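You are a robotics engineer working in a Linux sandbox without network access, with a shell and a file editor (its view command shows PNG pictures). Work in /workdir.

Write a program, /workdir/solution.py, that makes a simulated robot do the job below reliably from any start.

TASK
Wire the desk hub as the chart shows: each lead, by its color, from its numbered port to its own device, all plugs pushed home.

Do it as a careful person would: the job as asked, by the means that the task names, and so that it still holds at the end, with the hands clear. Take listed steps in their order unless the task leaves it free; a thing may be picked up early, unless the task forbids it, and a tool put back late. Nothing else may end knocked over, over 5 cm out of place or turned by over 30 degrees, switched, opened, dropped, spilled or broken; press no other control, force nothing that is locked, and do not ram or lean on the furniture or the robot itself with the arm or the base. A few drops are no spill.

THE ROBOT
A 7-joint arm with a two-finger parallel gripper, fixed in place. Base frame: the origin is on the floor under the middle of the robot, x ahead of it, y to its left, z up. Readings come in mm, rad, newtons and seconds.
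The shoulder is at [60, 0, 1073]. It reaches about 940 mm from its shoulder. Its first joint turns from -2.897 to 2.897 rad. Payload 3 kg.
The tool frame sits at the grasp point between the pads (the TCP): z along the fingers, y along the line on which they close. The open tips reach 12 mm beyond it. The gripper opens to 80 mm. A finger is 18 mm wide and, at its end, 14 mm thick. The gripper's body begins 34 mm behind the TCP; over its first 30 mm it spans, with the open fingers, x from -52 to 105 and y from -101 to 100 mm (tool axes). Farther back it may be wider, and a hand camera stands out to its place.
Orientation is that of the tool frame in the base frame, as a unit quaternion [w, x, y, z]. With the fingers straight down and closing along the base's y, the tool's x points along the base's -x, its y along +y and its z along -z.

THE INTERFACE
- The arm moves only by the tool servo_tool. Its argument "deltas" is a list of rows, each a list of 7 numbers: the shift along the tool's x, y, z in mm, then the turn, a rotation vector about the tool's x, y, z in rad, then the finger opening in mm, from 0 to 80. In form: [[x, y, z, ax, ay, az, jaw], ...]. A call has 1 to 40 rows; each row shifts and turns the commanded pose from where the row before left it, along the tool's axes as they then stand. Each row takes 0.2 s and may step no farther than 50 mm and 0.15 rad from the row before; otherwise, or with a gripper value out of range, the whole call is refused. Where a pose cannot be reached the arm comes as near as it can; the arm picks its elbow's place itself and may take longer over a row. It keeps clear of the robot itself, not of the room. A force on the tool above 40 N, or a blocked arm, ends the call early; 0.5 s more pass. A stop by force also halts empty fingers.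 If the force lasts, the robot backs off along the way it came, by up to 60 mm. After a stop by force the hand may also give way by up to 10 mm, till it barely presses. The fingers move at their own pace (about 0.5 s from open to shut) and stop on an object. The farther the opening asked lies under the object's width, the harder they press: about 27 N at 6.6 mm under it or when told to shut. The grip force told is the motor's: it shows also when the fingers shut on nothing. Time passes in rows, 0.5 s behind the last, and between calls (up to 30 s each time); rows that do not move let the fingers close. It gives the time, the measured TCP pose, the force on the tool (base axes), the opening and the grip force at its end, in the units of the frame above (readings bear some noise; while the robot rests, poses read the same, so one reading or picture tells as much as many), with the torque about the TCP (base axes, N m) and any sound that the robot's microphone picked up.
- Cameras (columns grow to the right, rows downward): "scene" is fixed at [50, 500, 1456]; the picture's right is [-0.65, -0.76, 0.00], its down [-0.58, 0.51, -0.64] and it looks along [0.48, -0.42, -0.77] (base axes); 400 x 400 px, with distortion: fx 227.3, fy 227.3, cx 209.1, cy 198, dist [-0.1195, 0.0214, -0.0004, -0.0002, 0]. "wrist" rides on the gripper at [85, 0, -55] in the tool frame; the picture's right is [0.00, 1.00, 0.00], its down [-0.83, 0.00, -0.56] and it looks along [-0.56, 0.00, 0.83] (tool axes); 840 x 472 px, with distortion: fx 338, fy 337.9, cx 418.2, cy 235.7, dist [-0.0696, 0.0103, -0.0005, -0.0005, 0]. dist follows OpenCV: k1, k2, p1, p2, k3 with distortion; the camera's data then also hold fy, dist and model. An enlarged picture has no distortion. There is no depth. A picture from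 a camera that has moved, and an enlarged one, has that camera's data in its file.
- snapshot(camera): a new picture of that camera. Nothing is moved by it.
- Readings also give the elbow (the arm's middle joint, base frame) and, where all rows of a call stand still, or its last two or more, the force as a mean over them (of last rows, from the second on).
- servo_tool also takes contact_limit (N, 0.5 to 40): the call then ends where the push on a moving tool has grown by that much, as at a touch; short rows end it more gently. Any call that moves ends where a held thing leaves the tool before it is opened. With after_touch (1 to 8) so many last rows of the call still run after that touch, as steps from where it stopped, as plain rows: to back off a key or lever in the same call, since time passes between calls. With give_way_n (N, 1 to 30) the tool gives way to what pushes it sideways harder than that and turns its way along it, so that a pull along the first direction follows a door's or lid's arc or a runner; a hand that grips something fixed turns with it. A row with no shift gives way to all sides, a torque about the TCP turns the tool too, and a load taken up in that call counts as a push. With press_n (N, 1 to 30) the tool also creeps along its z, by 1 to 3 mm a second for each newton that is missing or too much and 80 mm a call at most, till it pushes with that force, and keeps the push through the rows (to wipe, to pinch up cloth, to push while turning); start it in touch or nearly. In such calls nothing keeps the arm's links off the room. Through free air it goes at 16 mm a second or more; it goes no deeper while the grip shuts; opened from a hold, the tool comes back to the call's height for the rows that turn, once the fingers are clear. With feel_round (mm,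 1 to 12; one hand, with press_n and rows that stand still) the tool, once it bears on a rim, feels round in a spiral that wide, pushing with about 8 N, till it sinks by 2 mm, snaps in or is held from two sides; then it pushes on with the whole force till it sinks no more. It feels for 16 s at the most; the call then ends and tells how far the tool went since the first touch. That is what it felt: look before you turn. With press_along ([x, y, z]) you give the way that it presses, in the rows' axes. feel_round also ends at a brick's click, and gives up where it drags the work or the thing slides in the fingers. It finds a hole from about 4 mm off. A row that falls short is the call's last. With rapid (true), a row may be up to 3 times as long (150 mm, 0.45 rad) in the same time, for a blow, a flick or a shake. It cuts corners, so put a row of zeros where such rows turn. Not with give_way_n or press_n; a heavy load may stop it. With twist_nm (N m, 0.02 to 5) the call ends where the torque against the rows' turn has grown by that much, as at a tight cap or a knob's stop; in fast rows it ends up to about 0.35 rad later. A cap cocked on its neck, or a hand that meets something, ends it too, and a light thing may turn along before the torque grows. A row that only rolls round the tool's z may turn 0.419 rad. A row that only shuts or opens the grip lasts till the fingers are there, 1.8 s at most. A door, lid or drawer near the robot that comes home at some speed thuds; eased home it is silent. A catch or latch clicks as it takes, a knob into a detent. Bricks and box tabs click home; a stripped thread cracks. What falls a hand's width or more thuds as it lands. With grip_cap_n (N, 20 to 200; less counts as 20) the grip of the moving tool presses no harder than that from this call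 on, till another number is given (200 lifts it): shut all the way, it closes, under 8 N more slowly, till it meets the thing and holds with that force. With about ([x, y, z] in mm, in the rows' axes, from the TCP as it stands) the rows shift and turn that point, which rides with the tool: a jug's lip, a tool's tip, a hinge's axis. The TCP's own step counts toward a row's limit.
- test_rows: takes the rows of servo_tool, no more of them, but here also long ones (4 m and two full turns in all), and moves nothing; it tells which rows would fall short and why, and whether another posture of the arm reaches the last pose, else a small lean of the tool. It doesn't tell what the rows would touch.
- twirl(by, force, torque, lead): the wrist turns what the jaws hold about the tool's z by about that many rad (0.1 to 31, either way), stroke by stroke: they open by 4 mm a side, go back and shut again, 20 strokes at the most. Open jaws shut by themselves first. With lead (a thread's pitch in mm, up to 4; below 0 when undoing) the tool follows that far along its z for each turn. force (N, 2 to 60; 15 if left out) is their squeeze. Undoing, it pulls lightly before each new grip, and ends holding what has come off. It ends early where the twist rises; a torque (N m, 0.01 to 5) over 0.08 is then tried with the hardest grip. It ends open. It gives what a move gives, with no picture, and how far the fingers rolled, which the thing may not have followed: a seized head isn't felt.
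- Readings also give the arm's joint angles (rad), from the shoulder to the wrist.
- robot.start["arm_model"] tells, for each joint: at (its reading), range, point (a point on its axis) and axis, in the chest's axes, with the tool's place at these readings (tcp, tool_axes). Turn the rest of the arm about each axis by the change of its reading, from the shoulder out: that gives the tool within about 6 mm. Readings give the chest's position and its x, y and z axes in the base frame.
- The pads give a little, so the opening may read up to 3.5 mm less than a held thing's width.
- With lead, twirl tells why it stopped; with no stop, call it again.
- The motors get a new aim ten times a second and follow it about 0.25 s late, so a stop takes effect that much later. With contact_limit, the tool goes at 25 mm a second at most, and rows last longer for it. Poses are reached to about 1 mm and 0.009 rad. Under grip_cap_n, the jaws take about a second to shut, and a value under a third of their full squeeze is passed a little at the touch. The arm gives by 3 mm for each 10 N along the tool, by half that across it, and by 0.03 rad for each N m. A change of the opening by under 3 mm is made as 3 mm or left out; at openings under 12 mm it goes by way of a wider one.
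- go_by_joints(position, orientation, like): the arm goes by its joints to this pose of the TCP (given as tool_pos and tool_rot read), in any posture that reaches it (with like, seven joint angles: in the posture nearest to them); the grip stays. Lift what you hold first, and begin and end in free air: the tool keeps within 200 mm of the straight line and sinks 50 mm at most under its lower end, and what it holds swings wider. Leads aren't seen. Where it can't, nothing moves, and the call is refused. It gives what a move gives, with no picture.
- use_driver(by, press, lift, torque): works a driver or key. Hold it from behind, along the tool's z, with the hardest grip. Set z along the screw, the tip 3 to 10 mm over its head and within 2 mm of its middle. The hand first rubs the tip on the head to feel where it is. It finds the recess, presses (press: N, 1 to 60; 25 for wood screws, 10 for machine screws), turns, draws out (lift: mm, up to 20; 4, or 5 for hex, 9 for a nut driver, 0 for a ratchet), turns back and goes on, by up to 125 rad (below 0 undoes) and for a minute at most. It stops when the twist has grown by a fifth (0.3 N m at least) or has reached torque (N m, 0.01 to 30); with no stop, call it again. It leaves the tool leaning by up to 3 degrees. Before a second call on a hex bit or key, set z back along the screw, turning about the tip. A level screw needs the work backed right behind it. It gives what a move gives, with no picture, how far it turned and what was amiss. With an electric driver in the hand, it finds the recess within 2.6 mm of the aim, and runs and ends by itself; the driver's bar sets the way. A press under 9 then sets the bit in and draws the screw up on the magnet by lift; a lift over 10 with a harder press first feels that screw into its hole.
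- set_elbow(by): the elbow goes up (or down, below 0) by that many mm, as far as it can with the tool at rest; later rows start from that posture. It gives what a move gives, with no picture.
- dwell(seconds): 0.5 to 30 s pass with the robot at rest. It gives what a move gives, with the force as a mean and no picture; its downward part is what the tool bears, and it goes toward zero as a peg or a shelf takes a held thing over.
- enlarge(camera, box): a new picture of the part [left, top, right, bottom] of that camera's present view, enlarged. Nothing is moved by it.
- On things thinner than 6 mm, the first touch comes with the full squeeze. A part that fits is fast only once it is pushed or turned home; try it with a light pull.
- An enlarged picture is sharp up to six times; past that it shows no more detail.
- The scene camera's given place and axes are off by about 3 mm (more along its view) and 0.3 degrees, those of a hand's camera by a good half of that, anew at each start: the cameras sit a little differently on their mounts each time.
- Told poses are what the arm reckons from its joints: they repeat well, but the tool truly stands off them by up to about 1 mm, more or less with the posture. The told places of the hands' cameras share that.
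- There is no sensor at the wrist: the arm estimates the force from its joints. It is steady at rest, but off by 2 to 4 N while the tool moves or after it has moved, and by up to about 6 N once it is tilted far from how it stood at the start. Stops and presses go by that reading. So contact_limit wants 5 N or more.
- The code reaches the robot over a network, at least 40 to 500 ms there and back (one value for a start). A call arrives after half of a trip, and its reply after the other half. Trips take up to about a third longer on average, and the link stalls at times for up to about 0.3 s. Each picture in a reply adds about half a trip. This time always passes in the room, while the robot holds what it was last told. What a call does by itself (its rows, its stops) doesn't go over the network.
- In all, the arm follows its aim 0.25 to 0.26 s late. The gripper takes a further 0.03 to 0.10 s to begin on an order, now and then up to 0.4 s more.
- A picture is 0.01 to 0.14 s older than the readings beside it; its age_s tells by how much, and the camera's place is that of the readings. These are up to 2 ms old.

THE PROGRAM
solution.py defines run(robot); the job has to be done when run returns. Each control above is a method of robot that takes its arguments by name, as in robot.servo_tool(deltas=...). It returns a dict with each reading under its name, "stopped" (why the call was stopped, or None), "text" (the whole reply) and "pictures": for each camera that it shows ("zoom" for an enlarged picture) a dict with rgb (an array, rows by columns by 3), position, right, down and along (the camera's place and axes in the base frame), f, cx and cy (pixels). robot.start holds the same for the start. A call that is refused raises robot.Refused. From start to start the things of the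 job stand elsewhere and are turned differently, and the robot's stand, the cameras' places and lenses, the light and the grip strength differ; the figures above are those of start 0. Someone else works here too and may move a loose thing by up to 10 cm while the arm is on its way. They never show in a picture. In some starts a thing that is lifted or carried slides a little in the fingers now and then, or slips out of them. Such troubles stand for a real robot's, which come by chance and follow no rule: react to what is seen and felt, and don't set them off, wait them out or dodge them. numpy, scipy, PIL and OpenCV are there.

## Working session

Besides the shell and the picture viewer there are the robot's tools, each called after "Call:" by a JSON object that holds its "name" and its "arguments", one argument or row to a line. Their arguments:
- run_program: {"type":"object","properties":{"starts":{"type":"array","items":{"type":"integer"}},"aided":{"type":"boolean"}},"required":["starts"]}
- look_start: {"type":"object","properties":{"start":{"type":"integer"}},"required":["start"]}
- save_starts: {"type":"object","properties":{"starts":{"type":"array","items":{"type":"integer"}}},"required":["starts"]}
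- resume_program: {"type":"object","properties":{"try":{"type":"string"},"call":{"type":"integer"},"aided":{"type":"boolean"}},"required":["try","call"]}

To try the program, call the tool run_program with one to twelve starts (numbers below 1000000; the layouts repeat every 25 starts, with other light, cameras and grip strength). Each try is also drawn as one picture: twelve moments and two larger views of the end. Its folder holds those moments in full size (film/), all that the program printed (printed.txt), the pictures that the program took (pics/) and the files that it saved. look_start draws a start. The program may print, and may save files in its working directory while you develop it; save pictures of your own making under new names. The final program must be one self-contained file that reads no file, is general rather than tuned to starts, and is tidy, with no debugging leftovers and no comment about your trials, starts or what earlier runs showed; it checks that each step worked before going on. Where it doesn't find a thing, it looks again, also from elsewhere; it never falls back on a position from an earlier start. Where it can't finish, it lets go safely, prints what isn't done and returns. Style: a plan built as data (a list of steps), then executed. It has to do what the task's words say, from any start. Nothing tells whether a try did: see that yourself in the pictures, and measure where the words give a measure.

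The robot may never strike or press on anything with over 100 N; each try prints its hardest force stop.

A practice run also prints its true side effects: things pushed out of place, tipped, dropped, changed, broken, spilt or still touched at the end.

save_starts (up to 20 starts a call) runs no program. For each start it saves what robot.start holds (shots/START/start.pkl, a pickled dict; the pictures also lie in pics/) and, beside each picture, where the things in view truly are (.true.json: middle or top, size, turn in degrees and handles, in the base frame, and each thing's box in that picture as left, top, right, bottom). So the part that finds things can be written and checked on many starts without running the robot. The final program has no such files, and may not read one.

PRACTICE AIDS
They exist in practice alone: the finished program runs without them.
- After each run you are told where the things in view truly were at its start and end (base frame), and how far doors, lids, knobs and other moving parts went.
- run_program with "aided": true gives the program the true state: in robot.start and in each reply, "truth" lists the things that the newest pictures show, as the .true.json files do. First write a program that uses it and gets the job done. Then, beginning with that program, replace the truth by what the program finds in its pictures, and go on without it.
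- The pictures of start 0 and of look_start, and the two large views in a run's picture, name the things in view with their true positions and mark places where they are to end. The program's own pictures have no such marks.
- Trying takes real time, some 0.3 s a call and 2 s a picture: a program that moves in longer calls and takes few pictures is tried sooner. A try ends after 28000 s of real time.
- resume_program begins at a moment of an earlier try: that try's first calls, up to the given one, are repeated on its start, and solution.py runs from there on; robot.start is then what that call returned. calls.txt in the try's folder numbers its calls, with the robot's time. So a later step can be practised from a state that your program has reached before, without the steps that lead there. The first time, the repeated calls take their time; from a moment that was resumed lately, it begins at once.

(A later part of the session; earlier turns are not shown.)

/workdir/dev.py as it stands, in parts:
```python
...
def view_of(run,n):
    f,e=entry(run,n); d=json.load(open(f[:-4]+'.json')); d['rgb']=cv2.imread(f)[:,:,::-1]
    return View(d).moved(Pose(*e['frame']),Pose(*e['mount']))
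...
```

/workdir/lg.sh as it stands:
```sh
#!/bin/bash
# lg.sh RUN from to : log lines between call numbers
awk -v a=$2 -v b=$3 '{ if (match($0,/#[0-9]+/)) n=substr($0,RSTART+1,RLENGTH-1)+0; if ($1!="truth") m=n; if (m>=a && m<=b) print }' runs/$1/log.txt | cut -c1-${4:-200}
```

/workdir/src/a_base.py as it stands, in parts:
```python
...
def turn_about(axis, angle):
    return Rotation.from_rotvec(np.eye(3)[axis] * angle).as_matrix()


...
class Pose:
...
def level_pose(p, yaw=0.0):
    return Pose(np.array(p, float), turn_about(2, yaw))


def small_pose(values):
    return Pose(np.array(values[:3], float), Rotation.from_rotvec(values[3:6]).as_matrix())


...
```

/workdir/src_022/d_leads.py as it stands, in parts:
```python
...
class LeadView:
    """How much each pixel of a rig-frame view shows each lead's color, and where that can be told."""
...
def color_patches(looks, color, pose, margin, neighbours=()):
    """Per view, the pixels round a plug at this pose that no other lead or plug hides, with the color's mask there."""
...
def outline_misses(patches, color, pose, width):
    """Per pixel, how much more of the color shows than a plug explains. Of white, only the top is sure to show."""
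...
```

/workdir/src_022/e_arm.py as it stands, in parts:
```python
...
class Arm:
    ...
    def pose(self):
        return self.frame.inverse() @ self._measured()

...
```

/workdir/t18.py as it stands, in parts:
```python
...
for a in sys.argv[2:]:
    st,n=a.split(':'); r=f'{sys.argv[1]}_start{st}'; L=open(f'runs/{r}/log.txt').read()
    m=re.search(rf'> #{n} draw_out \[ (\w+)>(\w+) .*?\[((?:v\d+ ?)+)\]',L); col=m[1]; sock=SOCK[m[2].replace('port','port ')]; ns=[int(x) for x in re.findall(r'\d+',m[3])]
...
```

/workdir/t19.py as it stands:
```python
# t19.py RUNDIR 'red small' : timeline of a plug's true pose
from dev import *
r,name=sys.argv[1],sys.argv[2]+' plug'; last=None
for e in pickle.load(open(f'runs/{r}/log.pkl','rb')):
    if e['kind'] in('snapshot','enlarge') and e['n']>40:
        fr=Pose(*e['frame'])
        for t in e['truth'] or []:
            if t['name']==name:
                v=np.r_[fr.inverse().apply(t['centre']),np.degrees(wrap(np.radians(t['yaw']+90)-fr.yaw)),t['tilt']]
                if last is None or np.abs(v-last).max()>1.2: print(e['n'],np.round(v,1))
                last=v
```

View /workdir/view/a.png

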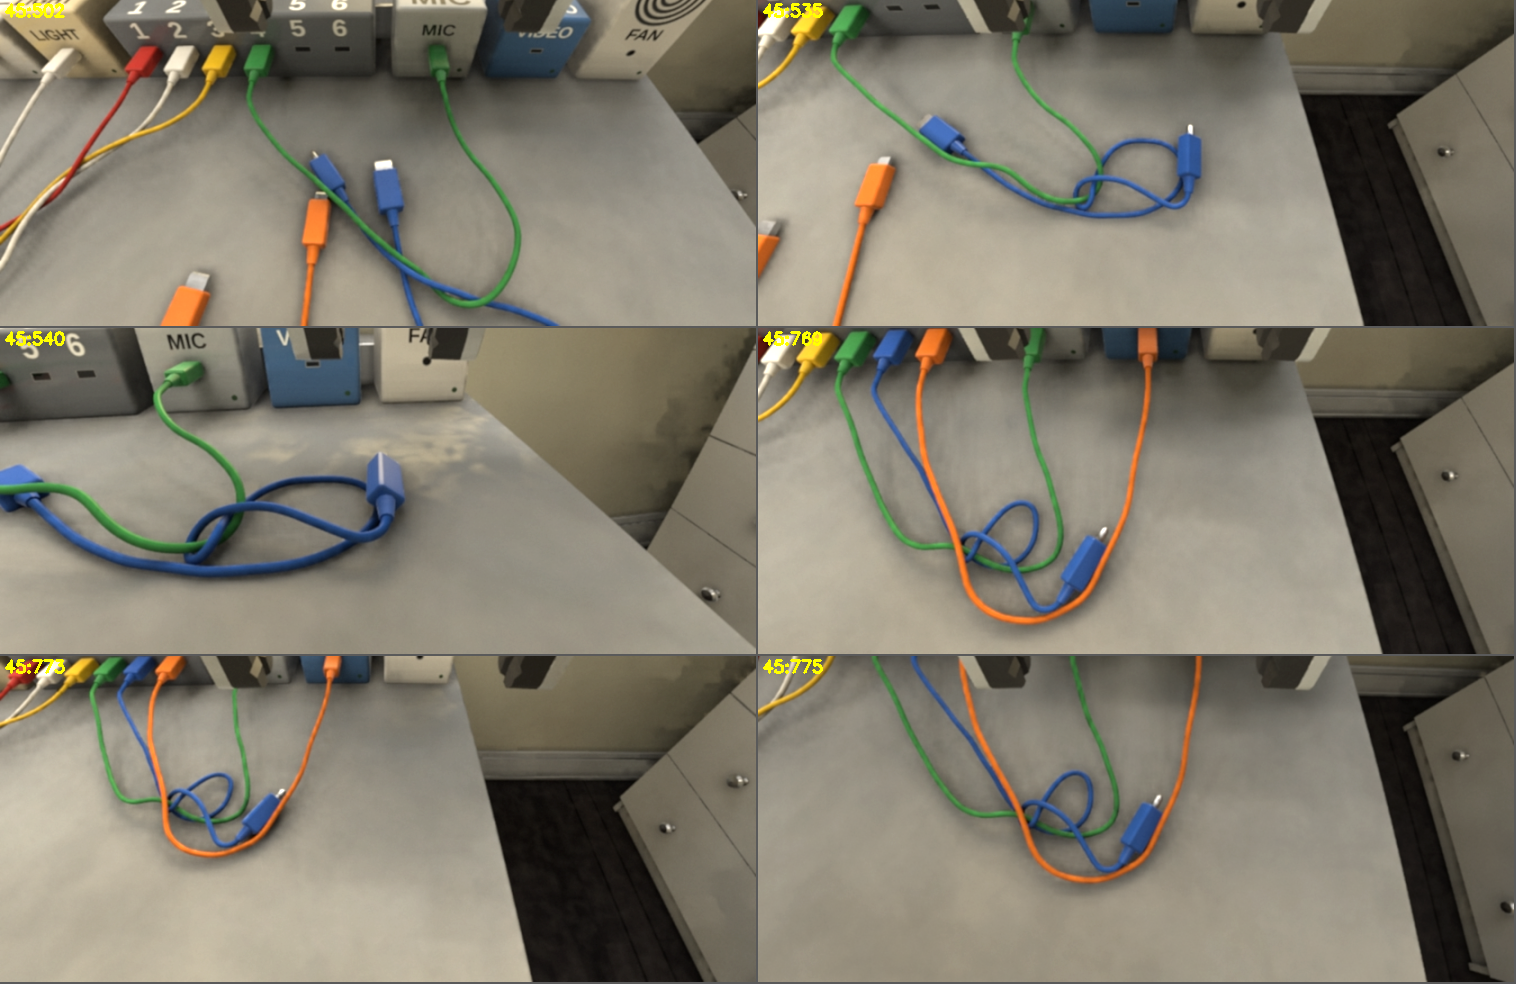

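```bash
cd /workdir && python3 sm.py 022 -b 25 35 | cut -c1-230 | head -120
```

```text
== 25
   ok: gMI~ gMI~ gMI= gp4~ gp4= yCA~ yCA= op6~ op6= rp1~ rp1= rDR~ rDR= wp2 wLI rDR
287 red>port1 (-124,-46,9@-82 m.016) b15t14y0 w16.4 H[-4,0.5,1.9,p5,e0.80] ASKEW lay_down x
319 red>port1 (-118,27,8@-5 m.024) b26t20y0 w18.5 x
335 red>port1 (-116,25,8@-6 m.025) b20t4y0S w18.7 x
351 red>port1 (-117,24,9@-6 m.024) b26t20y0 PULL#363 [-184,94@80 -192,162 c4.3 blocked z29.4 x
373 red>port1 (-117,24,9@-6 m.024) b26t20y0 w18.7 x
   seats #395 
   ok: bp5 bFA oVI op6 yp3 yCA gp4 gMI
629 red>port1 (-124,162,8@27 m.013) b20t4y0S w18.5 x
651 red>port1 (-123,162,8@26 m.018) b30t20y0 w18.7 x
667 red>port1 (-122,164,8@27 m.015) b30t20y0 PULL#679 [-215,171@-50 -267,269 c6.4 w2.3 tug#685 x
690 red>port1 (-294,191,9@-92 m.015) b20t14y0 w18.5 x
714 red>port1 (-294,191,9@-92 m.015) b20t4y0S w18.5 x
   seats #741 
741 red>port1 (-294,191,9@-91 m.015) b20t20y0 w18.7 x
759 red>port1 (-294,191,9@-91 m.016) b20t20y0 w18.7 x
777 red>port1 (-294,190,9@-91 m.015) b20t20y0 w18.7 x
795 red>port1 (-295,190,9@-91 m.014) b20t20y0 PULL#808 [-233,305@-2 -180,373 c5.1 w2.2 x
819 red>port1 (-249,272,9@-98 m.015) b20t14y12 w18.2 x
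   seats #845 
== 35
   ok: yCA~ yCA= wLI~ wLI= oVI~ oVI~ oVI~ op6~ op6= bp5~ bp5= bFA~ bFA= gMI~ gMI= rDR
280 red>port1 (-134,15,6@-13 m.005) b15t4y0S blocked z24.4 x
296 red>port1 (-142,6,6@-59 m.003) b17t4y0S w15.8 lay_down x
   ok: rp1 gp4 gMI bp5 bFA
467 orange>VIDEO (-114,-40,5@-40 m.006) b30t4y-26 w13.1 cov H[-3,1.0,6.1,p1,e0.49] ASKEW lay_down x
   ok: oVI
522 orange>port6 (-107,129,8@43 m.010) ERR[-15.4,-2.5,0.1,-2.0] b15t4y0S w16.1 lay_down x
547 orange>port6 (-106,22,7@0 m.010) b20t20y0 w18.4 x
563 orange>port6 (-106,23,8@1 m.009) b20t20y0 w18.4 x
579 orange>port6 (-106,24,7@0 m.012) b20t20y0 w18.4 x
595 orange>port6 (-106,26,7@1 m.009) ERR[-14.,-2.1,-0.2,-0.7] b20t20y0 PULL#607 [-151,-2@121 -189,-24 c10.7 w1.3 x
   seats #629 
   ok: wp2 wLI yp3 yCA
745 orange>port6 (-153,12,8@15 m.009) b20t20y0 w18.2 x
761 orange>port6 (-155,15,8@15 m.014) b20t20y0 w18.2 x
777 orange>port6 (-155,16,8@15 m.014) b20t20y0 w18.2 x
793 orange>port6 (-156,18,8@15 m.012) ERR[-15.1,-2.4,-0.3,0.3] b20t20y0 w18.1 x
810 orange>port6 (-156,20,7@15 m.012) ERR[-14.6,-2.4,0.,0.2] b20t20y0 PULL#822 [-194,-19@-49 -231,-11 c10.9 w1.7 x
   seats #842 
842 orange>port6 (-185,16,8@10 m.008) ERR[-14.4,-2.1,-1.,-0.4] b20t20y0 w18.2 x
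859 orange>port6 (-185,17,7@11 m.014) ERR[-14.8,-2.1,0.,-0.0] b20t20y0 w18.2 x
875 orange>port6 (-185,18,8@13 m.013) ERR[-14.4,-2.4,-0.1,0.3] b20t20y0 w18.1 x
891 orange>port6 (-186,21,8@14 m.011) ERR[-14.9,-2.1,-0.2,-0.2] b20t20y0 w18.1 x
907 orange>port6 (-186,22,8@16 m.011) ERR[-14.9,-2.5,-0.3,0.3] b20t20y0 w17.9 x
   seats #932 
```

```bash
cd /workdir && python3 pv.py 022_start25 3 0.6 291 296 305 323 327 633 35:526 35:531 35:551 35:556 35:749 35:754
```

```text
(no output)
```

View /workdir/view/a.png

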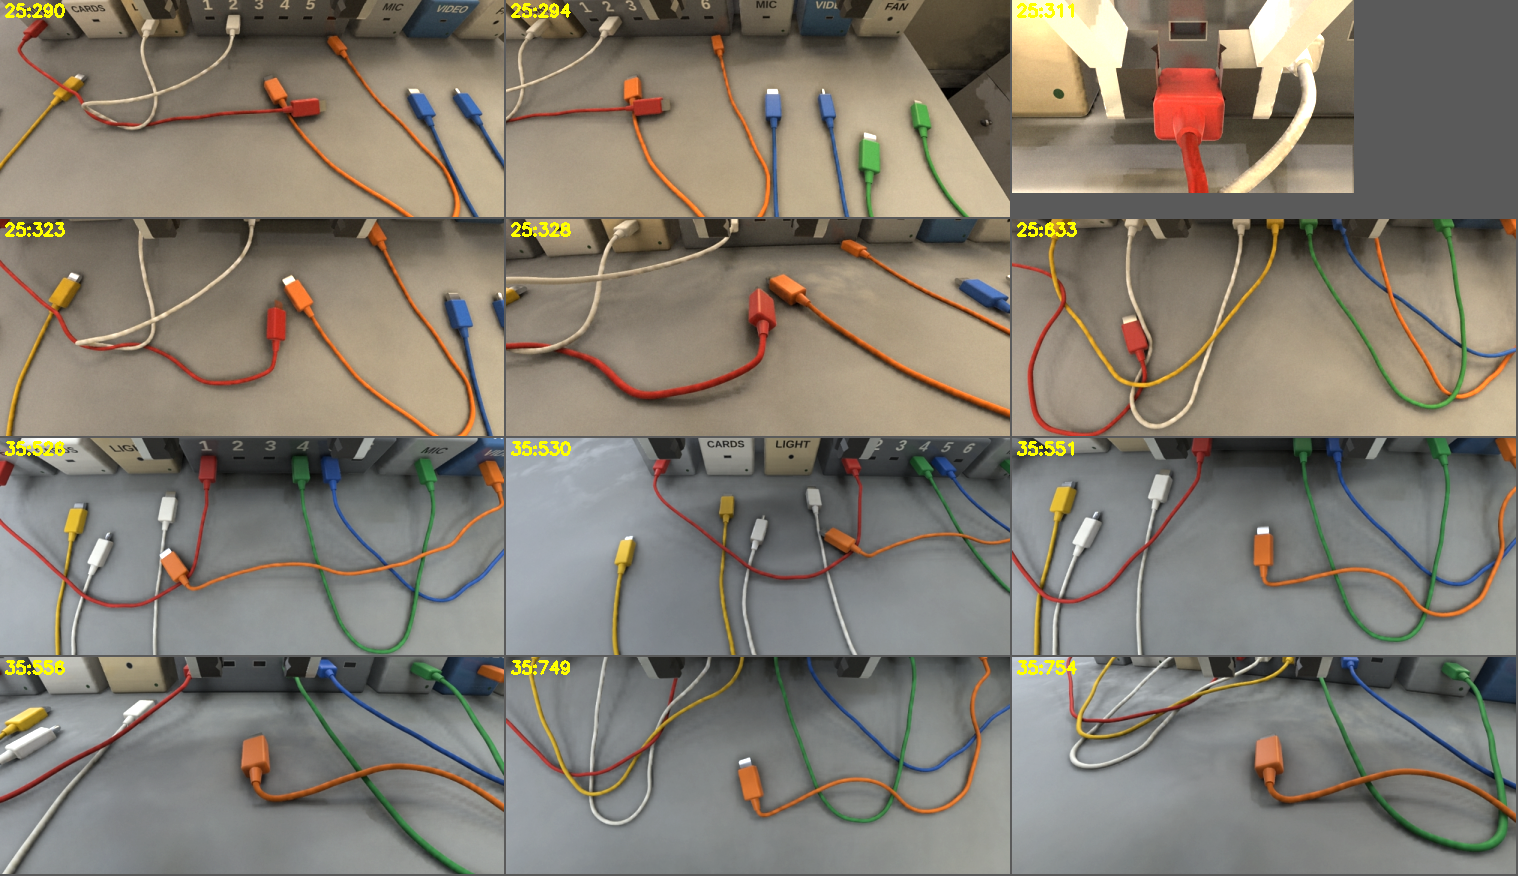

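```bash
cd /workdir && ./lg.sh 022_start25 286 336 200; python3 t19.py 022_start25 'red wide' | head -40
```

```text
      #286 t440 servo p[-70.6 340.7 150.7] F[2.1 0.8 2.2] w19.1    
      #287 t442 servo p[-70.2 340.1 150.5] F[1.2 1.2 2.6] w79.9    
  < #287 connect  -> True 
> #287 connect [ red>port1]
  < #294 note_plugs [[v290 v292 v294] red] -> {[red wide]:Plug(red [-124.4  -46.1    9. ]@-82 w17.6 m0.016 roll-6 pitch-3)} 
  < #294 locate  -> [Plug(red [-124.4  -46.1    9. ]@-82 w17.6 m0.016 roll-6 pitch-3) [v290 v292 v294]] 
    truth #294 in plug axes [-15.1   0.5   0.1] dyaw -1.5 tilt 90
  < #294 choose_grip  -> [Hold(b15.0 a9.2 t14.0 y0) 23.00 1.23] 
      #297 t458 servo p[-126.4  -31.6   80.3] F[-0.1 -0.6  1.9] w23.0    
  < #298 is_still_there  -> True 
      #299 t460 servo p[-126.9  -31.3   31. ] F[ 1.8 -0.4  2. ] w23.0    
      #300 t462 servo p[-126.9  -31.    15.6] F[ 1.4 -0.4  2. ] w23.0 {'contact_limit': 6}   
      #301 t463 servo p[-126.9  -31.    15.6] F[1.3 0.3 2. ] w16.4    
  < #301 grasp  -> True 
  < #301 is_covered  -> False 
  > #301 plug_in [ red>port1 Hold(b15.3 a10.1 t14.0 y0)]
  < #301 way_over  -> [[-126.6  -31.3   88. ]@-82 [-115.    -2.2   88. ]@-61 [-103.5   26.9   88. ]@-41 [-91.9  55.9 159. ]@-20 [-80.3  85.  190. ]@0 [-80.3  85.   88. ]@-0] 
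      #302 t464 servo p[-127.5  -31.    28.7] F[0.2 1.1 0.1] w16.4 {'contact_limit': 9.0}   
      #303 t468 servo p[-126.2  -30.9   88.6] F[0.4 1.2 0.2] w16.4 {'contact_limit': 9.0}   
      #304 t470 servo p[-115.1   -3.2   88.2] F[1.3 0.1 1.8] w16.4 {'contact_limit': 9.0}   
      #305 t472 servo p[-103.7   27.1   88.4] F[ 0.4 -0.9  0.8] w16.4 {'contact_limit': 9.0}   
      #306 t475 servo p[-92.1  56.2 158.7] F[ 0.8 -0.2  0.8] w16.4 {'contact_limit': 9.0}   
      #307 t478 servo p[-81.1  84.9 190.8] F[ 1.3 -0.6  1.5] w16.4 {'contact_limit': 9.0}   
      #308 t483 servo p[-80.1  85.2  87.8] F[ 1.1 -0.6  2.2] w16.4 {'contact_limit': 9.0}   
      #309 t485 servo p[-48.8  84.6  67.6] F[ 0.2 -0.5  1.8] w16.4 {'contact_limit': 9.0}   
  < #309 carry  -> True 
      #310 t487 servo p[-48.2  84.9  39. ] F[0.8 0.1 0.9] w16.4 {'contact_limit': 9.0}   
  < #310 carry  -> True 
  < #311 fit_held_plug  -> [-37.4  85.5  30.3]@0 slip [-4.5  0.5  1.9] pitch 4.9 edges 0.80
    socket off [0.  0.2 0.7]
  < #311 line_up  -> None 
      #312 t490 servo p[-78.   85.5  59.4] F[ 0.5 -0.6  1.3] w16.4 {'contact_limit': 9.0}   
  < #312 plug_in  -> False 
  < #312 free_place  -> [-125.2   50.     5.5]@-0 
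  > #312 lay_down [ red>port1 Hold(b15.3 a10.1 t14.0 y0) [-125.2   50.     5.5]@-0 88.00]
      #313 t492 servo p[-78.7  85.2  87.9] F[ 0.2 -0.5  1.1] w16.4 {'contact_limit': 9.0}   
      #314 t496 servo p[-140.9   50.    88.2] F[1.5 0.6 1.4] w16.4 {'contact_limit': 9.0}   
  < #314 carry  -> True 
      #315 t500 servo p[-140.7   49.6   15.8] F[-0.1 -0.1  3.3] w16.4 {'contact_limit': 6}   
      #316 t502 servo p[-140.7   49.6   15.8] F[0.  0.  3.2] w24.3    
      #317 t503 servo p[-141.3   50.    45.6] F[ 1.1 -0.4  2.1] w24.3    
      #318 t505 servo p[-161.6   50.3  150.2] F[ 1.1 -0.3  2.7] w24.3    
      #319 t506 servo p[-161.6   50.2  150. ] F[ 1.1 -0.1  2.8] w79.7    
  < #319 lay_down  -> None 
  < #319 connect  -> False 
> #319 connect [ red>port1]
  < #325 note_plugs [[v321 v323 v325] red] -> {[red wide]:Plug(red [-118.2   26.7    8. ]@-5 w17.1 m0.024 roll8 pitch-3)} 
  < #325 locate  -> [Plug(red [-118.2   26.7    8. ]@-5 w17.1 m0.024 roll8 pitch-3) [v321 v323 v325]] 
    truth #325 in plug axes [-15.7  -0.2   0.9] dyaw -0.2 tilt 89
  < #325 choose_grip  -> [Hold(b26.0 a9.8 t20.0 y0) 31.00 0.07] 
      #327 t516 servo p[-144.    29.5   80. ] F[ 0.5 -0.2  1.5] w31.3    
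  < #328 is_still_there  -> True 
      #329 t518 servo p[-143.9   29.6   31.2] F[ 0.2 -0.9  1.7] w31.3    
      #330 t521 servo p[-143.9   29.    15.1] F[ 0.2 -0.1  1.8] w31.3 {'contact_limit': 6}   
      #331 t522 servo p[-144.    29.    15.2] F[ 0.4 -0.2  1.7] w18.5    
  < #331 grasp  -> True 
      #332 t523 servo p[-144.    29.    15.2] F[ 0.4 -0.   1.8] w30.6    
      #333 t525 servo p[-144.    29.1   45. ] F[0.5 0.2 1.3] w30.6 {'contact_limit': 20}   
      #334 t530 servo p[-164.8   29.1  149.1] F[0.4 0.1 1.3] w30.6 {'contact_limit': 20}   
      #335 t531 servo p[-164.6   29.   149.1] F[ 0.3 -0.   1.4] w79.9    
  < #335 connect  -> False 
> #335 connect [ red>port1]
41 [-86.4  26.8   4.8 -18.   90. ]
175 [-121.1  -65.8    5.8  -31.    88. ]
279 [-126.   -31.1    9.8  -82.    90. ]
311 [-51.7  85.5  30.8  -0.   84. ]
321 [-133.8   27.6    9.8   -5.    89. ]
337 [-132.4   26.1    9.8   -8.    88. ]
393 [-131.    26.1    9.8   -9.    87. ]
506 [-127.4   22.6   10.8  -14.    85. ]
536 [-139.4  157.7    7.8   23.    90. ]
567 [-137.3  155.5    8.8   27.    90. ]
669 [-135.8  157.     8.8   27.    89. ]
693 [-293.5  205.8    9.8  -93.    90. ]
821 [-247.5  287.1    9.8  -98.    90. ]
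839 [-246.1  284.3    9.8  -88.    90. ]
```

```bash
cd /workdir && cat t16.py t21.py explib.py | head -90; cat exp9.py | head -40; cat build.sh; python3 sm.py 022 -b 39 46 42 | cut -c1-200
```

```text
# t16.py tag RUN.. : rerun find_plugs on logged locate triples; compare with truth
from dev import *
import re,random
from multiprocessing import Pool
def cases(runs):
    out=[]
    for run in runs:
      for d in sorted(glob.glob(f'runs/{run}_start*')):
        L=open(d+'/log.txt').read(); seen=set()
        for m in re.finditer(r'note_plugs \[\[v(\d+) v(\d+) v(\d+)\] (\w+)\] -> (.*)',L):
            hard='{}' in m[5] or any(float(x)>.015 for x in re.findall(r' m(\d\.\d+)',m[5]))
            key=(m[4],re.sub(r'\.\d+|w\S+|roll\S+|pitch\S+','',m[5]))
            if key in seen: continue
            seen.add(key); out.append((d[5:],[int(m[i]) for i in (1,2,3)],m[4],hard))
    random.seed(1); return [c for c in out if c[3] or random.random()<.1]
def one(c):
    r,ns,col,hard=c; es=[entry(r,n)[1] for n in ns]; fr=Pose(*es[0]['frame']); T={}
    for e in es:
        for t in e['truth'] or []:
            if t['name'].startswith(col) and t['name'].endswith('plug'): T[t['name'].split()[1]]=t
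    T={k:(fr.inverse().apply(t['centre']),np.radians(t['yaw']+90)-fr.yaw) for k,t in T.items()}
    T={k:v for k,v in T.items() if v[0][2]<24}
    if not T: return None
    looks=[LeadView(view_of(r,n)) for n in ns]; cam=looks[1].view.pose.p; place=np.array([cam[0]+30,cam[1],0])
    T={k:v for k,v in T.items() if np.linalg.norm(v[0][:2]-place[:2])<150}
    if not T: return None
    pl=find_plugs(looks,col,[PLUG_WIDTHS[k] for k in T],*desk_round(place,180))[:len(T)]; res=[]
    for k,(c0,yaw) in T.items():
        best=None
        for p in pl:
            q=p.pose.inverse().apply(c0)-[-16,0,0]; dy=np.degrees(wrap(2*(yaw-p.pose.yaw))/2)
            if best is None or np.linalg.norm(q[:2])<best[0]: best=(np.linalg.norm(q[:2]),abs(q[1]),abs(dy),p.width-PLUG_WIDTHS[k],p.misfit)
        res.append((r,ns[0],col,k,best))
    false=sum(all(np.linalg.norm(middle_of(p.pose)[:2]-v[0][:2])>9 for v in T.values()) for p in pl)
    return res,false
if __name__=='__main__':
    C=cases(sys.argv[2:]); R=[x for x in Pool(2).map(one,C,4) if x]; pickle.dump(R,open(f'/tmp/t16_{sys.argv[1]}.pkl','wb'))
    A=[x for r,_ in R for x in r]; good=[x for x in A if x[4] and x[4][0]<5 and x[4][1]<2.5 and x[4][2]<8]; near=[x for x in A if x[4] and x[4][0]<10]
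    print(len(C),'plugs',len(A),'good',len(good),'near',len(near),'false',sum(f for _,f in R),'width ok',sum(abs(x[4][3])<1.5 for x in near))
# cases where the about-face wins
from t16 import *
def two(c):
    r,ns,col,hard=c
    if not hard: return []
    looks=[LeadView(view_of(r,n)) for n in ns]; cam=looks[1].view.pose.p; G=guess_plugs(looks,col,*desk_round(np.array([cam[0]+30,cam[1],0]),180)); out=[]
    es=[entry(r,n)[1] for n in ns]; fr=Pose(*es[0]['frame']); T=[fr.inverse().apply(t['centre']) for e in es for t in e['truth'] or [] if t['name'].startswith(col) and t['name'].endswith('plug')]
    for s,pose in G:
        nb=[o for _,o in G[:2] if o is not pose and apart(o,pose)[0]<60]; a=fit_plug(looks,col,pose,nb,[14,17])
        if a.misfit>.02:
            b=fit_plug(looks,col,pose_about(middle_of(pose),pose.yaw+np.pi),nb,[14,17]); t=min(T,key=lambda t:np.linalg.norm(t-middle_of(pose))) if T else np.zeros(3)
            out.append((b.misfit/a.misfit,r,ns[0],col,round(s,2),round(a.misfit,3),round(b.misfit,3),a.pose.inverse().apply(t).round(1),b.pose.inverse().apply(t).round(1)))
    return out
R=sorted([x for o in Pool(2).map(two,cases(['014','015','017']),4) for x in o],key=lambda x:x[0]); print(len(R))
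for x in R[:22]: print('%.2f'%x[0],*x[1:])
U=np.array([0,0,1.])
def hv(h): return np.array([np.cos(h),np.sin(h),0.])
class X:
    def __init__(s,robot):
        s.robot=robot; s.r=robot.start; s.log=[]; s.jaw=80; s.cmd=s.pose(); s.quiet=False
    def pose(s): return pose_of(s.r)
    def rep(s,tag):
        r=s.r
        if not s.quiet or r['stopped'] or 'heard' in r: print(tag,r['tool_pos'],'F',r['force'],'w',r['width'],r['gripper_force'],'stop',r['stopped'],'t',r['clock'],{k:v for k,v in r.items() if k not in ('stopped','text','clock','tool_pos','tool_rot','force','wrist_torque','width','gripper_force','joint angles','elbow','chest position','chest axes','pictures','truth',"joints allow a turn about the tool's z of")})
    def go(s,p,R=None,jaw=None,step=30,tag='go',**kw):
        if jaw is not None: s.jaw=jaw
        p0,R0=s.cmd; R=R0 if R is None else R
        rows=rows_to(p0,R0,np.array(p,float),R,s.jaw,step=step)
        for i in range(0,len(rows),40):
            s.r=s.robot.servo_tool(deltas=rows[i:i+40],**kw)
        s.cmd=(np.array(p,float),R)
        p1,R1=s.pose()
        if s.r['stopped']: s.cmd=(p1,R1)
        s.rep(f'{tag} err {np.round(p1-p,1)} {np.round(Rot.from_matrix(R1@R.T).as_rotvec(),3)}')
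    def grip(s,jaw,**kw):
        s.jaw=jaw; s.r=s.robot.servo_tool(deltas=[[0,0,0,0,0,0,jaw]],**kw); s.rep('grip')
    def dwell(s,t=0.5):
        s.r=s.robot.dwell(seconds=t); s.rep('dwell')
    def snap(s,tag,box=None,camera='wrist'):
        r=s.robot.enlarge(camera=camera,box=box) if box else s.robot.snapshot(camera=camera)
        s.log.append((tag,list(r['pictures'].values())[0],s.pose(),r.get('truth')))
        return r
    def truth(s,name):
        for c in('wrist','scene'):
            for t in s.robot.snapshot(camera=c)['truth']:
                if t['name']==name: return t
    def save(s): pickle.dump(s.log,open('log.pkl','wb'))
def run(robot):
    out=open('log.txt','w'); np.set_printoptions(precision=1,suppress=True)
    def P(*a): print(*a,file=out); out.flush()
    job=Job(robot); arm=job.arm; job.find_rig(); job.survey([-255])
    def truth(key,m):
        job.look_from(m[0]-100,m[1],230,m[0])
        for t in robot.snapshot(camera='wrist')['truth']:
            if t['name']==f'{key[0]} {key[1]} plug': return arm.frame.inverse().apply(t['centre']),round(np.degrees(wrap(np.radians(t['yaw']+90)-arm.frame.yaw))),t['tilt']
    keys=[k for k in job.plugs if job.plugs[k].pose.p[0]<-55 and abs(job.plugs[k].pose.p[1])<300][:6]
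    for i,key in enumerate(keys):
        step=Connect(key[0],PORTS[0] if key[1]=='wide' else DEVICES[1]); plug,looks=job.locate(step)
        if not plug: continue
        place=on_desk(plug.pose); hold=desk_hold(17,(4,14,29)[i%3],shallow=True); hand=place@hold.hand
        if not has_access(arm,hand,28,()): continue
        ok=job.hover(hand,step.socket.plug_width+10) and job.grasp(hand); w=arm.width; z=arm.pose.p[2]-hand.p[2]
        c=job.carry(arm.aim.shifted(z=100),arm.aim.shifted(z=100,x=-40))
        P(key,'tilt',hold.tilt,ok,'dz %.1f'%z,w,'carried',c,arm.width)
        if arm.width<9: job.let_go(20); continue
        held=arm.aim@hold.hand.inverse(); roll=(0,70,-70)[i%3] if hold.tilt<20 else 0
        roll=(75,0,-75,0,75,-75)[i]
        goal=held@Pose(np.zeros(3),turn_about(0,np.radians(roll)))@hold.hand
        if roll and clearance(goal,80)>15: arm.move(goal.shifted(z=15),step=15,contact_limit=9)
        arm.set_jaw(50); arm.move(Pose(held.p+[-20,0,60],hand.R)); arm.set_jaw(80); job.expect(step,held)
        a=truth(key,held.p); P('   dropped, roll',roll,a)
        for n in range(3):
            if not a or abs(a[2]-90)>5 or a[0][2]<(7.0 if key[1]=='wide' else 6.0): break
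            plug,looks=job.locate(step); P('   located',plug and (plug.pose.p,round(np.degrees(plug.pose.yaw)),round(plug.width,1),round(plug.misfit,3)))
            if not plug: break
            r=job.take(step,plug,looks,lambda h:not h.shallow); P('   take',r and arm.width)
            if r: job.lay_down(step,r[0],r[1],ASIDE_Z)
            a=truth(key,plug.pose.p); P('   now',a)
#!/bin/bash
# build.sh [final]
cd /workdir; cat src/a_base.py src/b_rig.py src/b2_fit.py src/c_chart.py src/d_leads.py src/d2_hand.py src/d3_map.py src/e_arm.py src/f_grip.py src/g_job.py > solution.py
[ "$1" = final ] || cat src/z_dev.py >> solution.py
python3 -c "import ast;ast.parse(open('solution.py').read())" && wc -l solution.py
== 39
   ok: yp3~ yp3= yCA~ yCA= wLI~ wLI= oVI~ oVI= op6~ op6= bFA~ bFA= bp5~ bp5= gMI~ gMI= rp1~ rp1= rDR rp1 gp4 gMI
379 blue>port5 (-73,-209,5@-41 m.004) b30t4y-12 CROWD31 blocked z21. x
400 blue>port5 (-73,-209,5@-41 m.003) b30t4y-12 CROWD29 blocked z20.6 x
421 blue>port5 (-73,-208,5@-41 m.005) b30t4y-12 CROWD28 blocked z20.8 x
442 blue>port5 (-72,-208,5@-41 m.007) b30t9y-12 CROWD27 blocked z20. x
463 blue>port5 (-73,-209,6@-41 m.003) b30t4y-12 CROWD30 blocked z20.5 x
   seats #490 
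490 blue>FAN (-83,-233,5@-47 m.003) b15t29y-12S CROWD35 PULL#503 [-236,-130@-33 -304,-197 c14.8 w1.4 x
514 blue>FAN (-116,-184,5@-9 m.017) b23t4y26S CROWD23 PULL#526 [-233,-181@10 -301,-278 c7.7 w1.3 x
   ok: bFA
562 orange>VIDEO (-129,-95,6@-16 m.003) b15t4y0S w12.8 lay_down x
581 orange>VIDEO (-89,-238,6@-19 m.006) b20t20y0 w13.5 H[-0,0.1,1.5,p12,e0.49] ASKEW lay_down x
611 orange>VIDEO (-91,-256,6@-26 m.015) b20t20y0 w14.0 H[0,0.0,5.1,p10,e0.18] ASKEW lay_down x
641 orange>VIDEO (-92,-259,8@-19 m.017) b20t20y0 w16.3 x
657 orange>VIDEO (-92,-259,8@-19 m.018) ERR[-17.2,-0.6,0.8,-6.5] b20t20y0 w16.3 x
   seats #681 
   ok: op6 wp2 wLI yp3 yCA
814 blue>port5 (-139,-144,6@54 m.019) b15t29y0S CROWD2 PULL#827 [-190,-227@65 -273,-280 c6.2 w2.1 x
   seats #908 
   ok: bp5 oVI
== 46
   ok: yCA~ yCA= yp3~ yp3= wp2~ wp2= wLI~ wLI= gp4~ gp4= gMI~ gMI= rp1~ rp1= rDR rp1 oVI op6
327 blue>FAN (-92,-229,5@-7 m.064) b23t4y0S CROWD7 PULL#339 [-218,-208@-18 -330,-215 c8.1 w2.3 x
   ok: bFA
380 blue>port5 (-63,-217,6@-1 m.007) b15t4y0S w15.9 lay_down x
399 blue>port5 (-98,-39,9@43 m.013) b20t20y0 w19.0 x
415 blue>port5 (-99,-39,9@43 m.013) b20t20y0 w19.0 x
431 blue>port5 (-99,-39,9@44 m.013) b20t20y0 w19.0 x
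447 blue>port5 (-100,-39,9@44 m.013) b20t20y0 PULL#459 [-168,-194@62 -131,-217 c17.8 w2.1 x
   seats #480 
480 green>port4 (-162,-246,6@32 m.005) b30t4y-26 w16.2 cov H[7,0.1,-0.6,p-2,e0.47] MISS H[4,0.8,4.4,p-11,e0.46] feel OK
518 green>MIC (-152,-325,6@-48 m.003) b23t4y0S w12.7 lay_down x
   ok: gMI wp2 wLI
619 yellow>port3 (-192,234,6@-19 m.002) b23t4y26S CROWD3 w15.9 lay_down x
   seats #732 
   ok: yp3 yCA bp5
== 42
   ok: yCA~ yCA= yp3~ yp3= wp2~ wp2= wLI~ wLI= gp4~ gp4= op6~ op6= oVI~ oVI= rDR rp1 bFA bp5
332 orange>VIDEO (-129,-76,6@59 m.003) b23t4y0S w12.7 lay_down x
   ok: oVI op6
411 green>port4 (-156,-265,6@-23 m.004) b26t29y0 CROWD2 w16.2 OK
   ok: gMI wp2 wLI
517 yellow>port3 (-46,295,6@12 m.003) b20t4y0S w15.9 lay_down x
536 yellow>port3 (-103,48,8@-20 m.017) b20t20y0 w18.9 x
552 yellow>port3 (-102,48,8@-20 m.015) b20t4y0S w18.6 x
568 yellow>port3 (-102,48,8@-20 m.015) b20t20y0 PULL#580 [-210,190@-31 -293,363 c12.6 w1.9 x
592 yellow>port3 (-158,197,8@-46 m.009) b20t4y-26S CROWD9 PULL#610 [-215,286@-59 -253,339 c5.0 w2.2 x
   seats #631 
   seats #694 
   ok: yCA yp3
```

```bash
cd /workdir && cat dev.py; cat > t22.py <<'E'
# roll scan on rolled plugs
from dev import *
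import re
C=[('022_start25',[321,323,325],328,'red',17),('022_start35',[549,551,553],556,'orange',17),('022_start45',[533,535,537],540,'blue',14),('022_start45',[767,769,771],None,'blue',14)]
def parse(r,a):
    L=open(f'runs/{r}/log.txt').read(); L=L[L.index(f'> #{a} connect'):]; m=re.search(r'locate  -> \[Plug\((\w+) \[\s*(\S+)\s+(\S+)\s+(\S+?)\s*\]@(\S+) .*\[v(\d+) v(\d+) v(\d+)\]',L); h=re.search(r'#(\d+) is_still',L)
    return m[1],level_pose([float(m[i]) for i in (2,3,4)],np.radians(float(m[5]))),[int(m[i]) for i in (6,7,8)],int(h[1])
for r,a,w in [('25',319,17),('25',629,17),('25',690,17),('35',547,17),('35',745,17),('45',531,14),('45',793,14),('39',641,14),('39',611,14),('39',581,14),('46',399,17),('42',536,17),('25',287,17),('42',411,17),('46',518,14)]:
    r='022_start'+r; col,pose,ns,h=parse(r,a)
    for views in (ns,ns+[h]):
        looks=[LeadView(view_of(r,n)) for n in views]; P=color_patches(looks,col,pose,6); out=[]
        for roll in range(-90,90,15):
            g=pose@Pose(np.zeros(3),turn_about(0,np.radians(roll)))
            f=least_squares(lambda v:np.r_[outline_misses(P,col,pose@small_pose([*v[:3],0,*v[3:]])@Pose(np.zeros(3),turn_about(0,np.radians(roll))),w-.6),v[2]/3,v[3]/.1],[0]*5,x_scale=[1,1,1,.1,.05],ftol=1e-3,max_nfev=12)
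            out.append(np.mean(f.fun**2)*1000)
        print(r[-2:],a,col,len(views),'best',range(-90,90,15)[np.argmin(out)],np.round(out).astype(int))
E
python3 t22.py
```

```text
import pickle,sys,time
import glob,os,json
for f in sorted(glob.glob('/workdir/src/[a-g]*.py'),key=lambda f:f.replace('2_','~').replace('3_','~~')): exec(compile(open(f).read(),f,'exec'))
np.set_printoptions(precision=2,suppress=True,linewidth=200)
PAL=dict(red=(255,0,0),orange=(255,140,0),yellow=(255,255,0),green=(0,200,0),blue=(40,80,255),white=(255,255,255))
def paint(L):
    im=sum(L.masks[c][...,None]*np.array(PAL[c]) for c in COLORS)
    return np.where(L.known[...,None]>.5,im,im*.4+50)
def montage(ims,cols,k=1,rot=True,name='view/a.png'):
    ims=[cv2.resize(np.clip(i[::-1,::-1] if rot else i,0,255).astype(np.uint8),None,fx=k,fy=k,interpolation=cv2.INTER_AREA if k<1 else cv2.INTER_CUBIC) for i in ims]
    h=max(i.shape[0] for i in ims); w=max(i.shape[1] for i in ims)
    ims=[np.pad(i,((0,h-i.shape[0]+2),(0,w-i.shape[1]+2),(0,0)),constant_values=90) for i in ims]
    while len(ims)%cols: ims.append(np.zeros_like(ims[0]))
    cv2.imwrite('/workdir/'+name,np.vstack([np.hstack(ims[i:i+cols]) for i in range(0,len(ims),cols)])[:,:,::-1])

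import pv
_P={}
def entry(run,n):
    if run not in _P: _P[run]=pv.pics(run)
    return _P[run][n]
def view_of(run,n):
    f,e=entry(run,n); d=json.load(open(f[:-4]+'.json')); d['rgb']=cv2.imread(f)[:,:,::-1]
    return View(d).moved(Pose(*e['frame']),Pose(*e['mount']))
class FakeArm(Arm):
    def __init__(self,frame): self.frame=frame
SOCK={s.name:s for s in SOCKETS}
WIRING={c:(SOCK[f'port {i+1}'],SOCK[d]) for i,(c,d) in enumerate(zip('red white yellow green blue orange'.split(),'DRIVE LIGHT CARDS MIC FAN VIDEO'.split()))}
def draw_clutter(plug,clutter,grip=None,label='',k=1.5):
    im=np.zeros((260,260,3),np.uint8)+60; p=plug.pose.apply([-15,0,0])
    f=lambda q:(int(130-(q[1]-p[1])*k),int(130-(q[0]-p[0])*k))
    for q in clutter: cv2.circle(im,f(q),1,(255,255,255),-1)
    w=plug.width; poly=lambda pts,c:cv2.polylines(im,[np.array([f(q) for q in pts])],True,c,1)
    poly(plug.pose.apply([[0,w/2,0],[0,-w/2,0],[-29.5,-w/2,0],[-29.5,w/2,0]]),(255,0,0))
    if grip:
        for pose,o,c in zip(grip_poses(plug,grip),(grip.entry_opening,grip.opening),((0,255,0),(0,200,255))):
            for sg in(-1,1): poly(pose.apply([[a,sg*b,12] for a,b in((-9,o/2),(9,o/2),(9,o/2+14),(-9,o/2+14))]),c)
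    cv2.putText(im,label,(4,16),0,.45,(255,255,0),1); return im
25 319 red 3 best 45 [75 69 52 31 16 20 25 19 10  7 37 59]
25 319 red 4 best 45 [83 65 48 35 25 25 28 20 10  5 32 68]
25 629 red 3 best 30 [99 65 34 16 12 17 23  9  7 30 60 76]
25 629 red 4 best 30 [121  71  39  21  15  20  28   9   6  25  55  84]
25 690 red 3 best 45 [ 65 102 103  51  22  12  15  20  18   8  12  27]
25 690 red 4 best 45 [90 89 80 48 28 19 24 23 15  6 18 47]
35 547 orange 3 best -15 [89 69 50 21 10  7 18 14 14 22 49 71]
35 547 orange 4 best -15 [108  77  47  21   9   9  23  20  21  28  51  76]
35 745 orange 3 best -15 [93 79 44 17 11  6 17 15 12 25 57 68]
35 745 orange 4 best -15 [106  81  45  23  16  11  22  22  24  34  59  75]
45 531 blue 3 best 30 [69 55 44 33 34 51 42 34 32 32 48 81]
45 531 blue 4 best 45 [88 69 56 45 45 57 57 47 40 39 51 80]
45 793 blue 3 best 45 [50 28 22 12  6  9 19  9  6  3  7 26]
45 793 blue 4 best 45 [63 32 20 11  7 11 25 10  6  3  8 31]
39 641 orange 3 best 30 [53 36 28 16 11 21 25 12  8  9 19 41]
39 641 orange 4 best 30 [61 37 25 16 14 22 29 14  7  9 19 39]
39 611 orange 3 best 0 [40 35 35 36 24 17 15 17 23 26 21 27]
39 611 orange 4 best 0 [56 44 40 39 31 26 25 26 30 31 29 37]
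39 581 orange 3 best 0 [29 33 27 27 15  9  6 10 14 17 12 18]
39 581 orange 4 best 0 [42 31 25 25 17 11 10 11 16 18 14 23]
46 399 blue 3 best -30 [78 34 13  4  3 11 13  8 15 40 59 79]
46 399 blue 4 best -30 [103  52  22   7   2  12  22  17  22  40  53  71]
42 536 yellow 3 best 30 [94 73 66 36 18 17 23 12 10 10 29 68]
42 536 yellow 4 best 30 [111  71  58  38  24  23  30  15   8   9  31  73]
25 287 red 3 best 45 [ 72 105 115  64  27  13  17  21  20  10  15  33]
25 287 red 4 best 45 [106 103  91  58  32  22  28  24  16   8  22  55]
42 411 green 3 best 0 [64 47 43 27 14  7  5  7 12  8 11 35]
42 411 green 4 best 0 [73 51 44 35 30 22 16 22 29 25 27 46]
46 518 green 3 best 0 [18 24 20 24 15 10  3  4 12 16  9  4]
46 518 green 4 best 0 [26 18 17 23 19 10  3  6 17 19 11  5]
```

```bash
cd /workdir && for a in "35 522 548" "42 517 537" "46 380 400"; do set -- $a; echo == $1; ./lg.sh 022_start$1 $2 $3 170 | grep -v -e note_plugs -e "choose_\|is_cov\|still\|carry" | head -16; done; grep -n "^ *31[0-6]" runs/022_start25/calls.txt | cut -c1-120
```

```text
== 35
      #522 t838 servo p[ -69.3 -253.7  150. ] F[2.8 0.2 0.3] w79.8    
  < #522 connect  -> True 
> #522 connect [ orange>port6]
  < #534 locate  -> [Plug(orange [-107.2  129.1    7.5]@43 w17.9 m0.010 roll4 pitch-9) [v530 v532 v534]] 
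    truth #534 in plug axes [-15.4  -2.5   0.1] dyaw -2.0 tilt 78
      #536 t853 servo p[-118.3  118.2   82.3] F[ 1.1  0.7 -0.1] w27.4    
      #538 t855 servo p[-118.9  118.6   33.1] F[1.  1.5 0.6] w27.4    
      #539 t857 servo p[-118.5  118.8   17.7] F[ 2.3 -0.7  0.2] w27.4 {'contact_limit': 6}   
      #540 t859 servo p[-118.3  118.7   18.1] F[ 2.3 -0.9  0. ] w16.1    
  < #540 grasp  -> True 
  < #540 free_place  -> [-105.2   20.     5.5]@-0 
  > #540 lay_down [ orange>port6 Hold(b15.2 a12.6 t4.0 y0S) [-105.2   20.     5.5]@-0 88.00]
      #541 t863 servo p[-118.   119.    87.5] F[ 0.9 -0.  -1.1] w16.1 {'contact_limit': 9.0}   
      #542 t867 servo p[-120.6   20.1   88.1] F[ 0.4  0.7 -0.2] w16.1 {'contact_limit': 9.0}   
      #543 t872 servo p[-121.3   19.8   19.8] F[ 0.8 -0.   0. ] w16.1 {'contact_limit': 6}   
      #544 t873 servo p[-121.4   19.8   19.9] F[0.7 0.1 0.1] w24.1    
== 42
      #517 t866 servo p[-69.8 164.5 150.5] F[ 1.6  2.1 -0.8] w79.9    
  < #517 connect  -> True 
> #517 connect [ yellow>port3]
  < #523 locate  -> [Plug(yellow [-46.2 295.2   5.9]@12 w17.6 m0.003 roll2 pitch-0) [v519 v521 v523]] 
    truth #523 in plug axes [-15.3  -0.4  -0.8] dyaw -0.5 tilt 90
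      #525 t876 servo p[-64.7 291.2  83.7] F[0.6 0.3 1.3] w26.7    
      #527 t878 servo p[-65.3 291.1  33.7] F[0.7 1.8 1. ] w26.7    
      #528 t880 servo p[-66.1 291.1  17.3] F[-0.2  2.5  1.5] w26.7 {'contact_limit': 6}   
      #529 t882 servo p[-66.  291.1  17.4] F[-0.3  2.7  1.7] w15.9    
  < #529 grasp  -> True 
  < #529 free_place  -> [-115.2   60.     5.5]@-0 
  > #529 lay_down [ yellow>port3 Hold(b20.2 a11.9 t4.0 y0S) [-115.2   60.     5.5]@-0 88.00]
      #530 t886 servo p[-66.6 291.3  87.5] F[-0.8  1.3  1.3] w15.9 {'contact_limit': 9.0}   
      #531 t896 servo p[-135.7   59.3   88.8] F[1.3 1.3 0.6] w15.9 {'contact_limit': 9.0}   
      #532 t900 servo p[-136.    59.7   19. ] F[-1.2  1.   0.6] w15.9 {'contact_limit': 6}   
      #533 t902 servo p[-136.1   59.7   18.9] F[-1.2  1.1  0.6] w24.0    
== 46
      #380 t676 servo p[ -69.4 -341.   150.8] F[ 2.5 -0.6 -1.3] w80.0    
  < #380 connect  -> True 
> #380 connect [ blue>port5]
  < #386 locate  -> [Plug(blue [ -62.6 -217.2    6. ]@-1 w17.2 m0.007 roll-1 pitch-2) [v382 v384 v386]] 
    truth #386 in plug axes [-14.3   0.7  -1.6] dyaw 0.4 tilt 90
      #388 t688 servo p[ -77.4 -216.8   82. ] F[1.5 0.6 0.6] w22.5    
      #390 t690 servo p[ -77.5 -217.    33.9] F[ 1.1 -0.4  1.7] w22.5    
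      #391 t693 servo p[ -76.6 -216.4   18.4] F[1.3 0.8 2.9] w22.5 {'contact_limit': 6}   
      #392 t694 servo p[ -76.6 -216.4   18.4] F[1.1 0.7 2.2] w15.9    
  < #392 grasp  -> True 
  < #392 free_place  -> [-105.2  -50.     5.5]@-0 
  > #392 lay_down [ blue>port5 Hold(b14.0 a12.9 t4.0 y0S) [-105.2  -50.     5.5]@-0 88.00]
      #393 t698 servo p[ -77.1 -216.6   87.8] F[0.9 0.1 0.4] w15.9 {'contact_limit': 9.0}   
      #394 t706 servo p[-119.   -50.4   88.8] F[ 0.6 -0.5  0. ] w15.9 {'contact_limit': 9.0}   
      #395 t710 servo p[-119.2  -50.1   19.5] F[0.1 1.  2.1] w15.9 {'contact_limit': 6}   
      #396 t712 servo p[-119.2  -50.1   19.8] F[-0.4  0.6  1.9] w23.9    
310:310 486.8 s servo_tool
311:311 487.1 s enlarge
312:312 489.9 s servo_tool
313:313 492.2 s servo_tool
314:314 495.9 s servo_tool
315:315 500.2 s servo_tool
316:316 501.6 s servo_tool
```

```bash
cd /workdir && python3 pv.py 022_start45 3 0.8 366 35:494 39:601 39:631 46:503 46:507 
```

```text
(no output)
```

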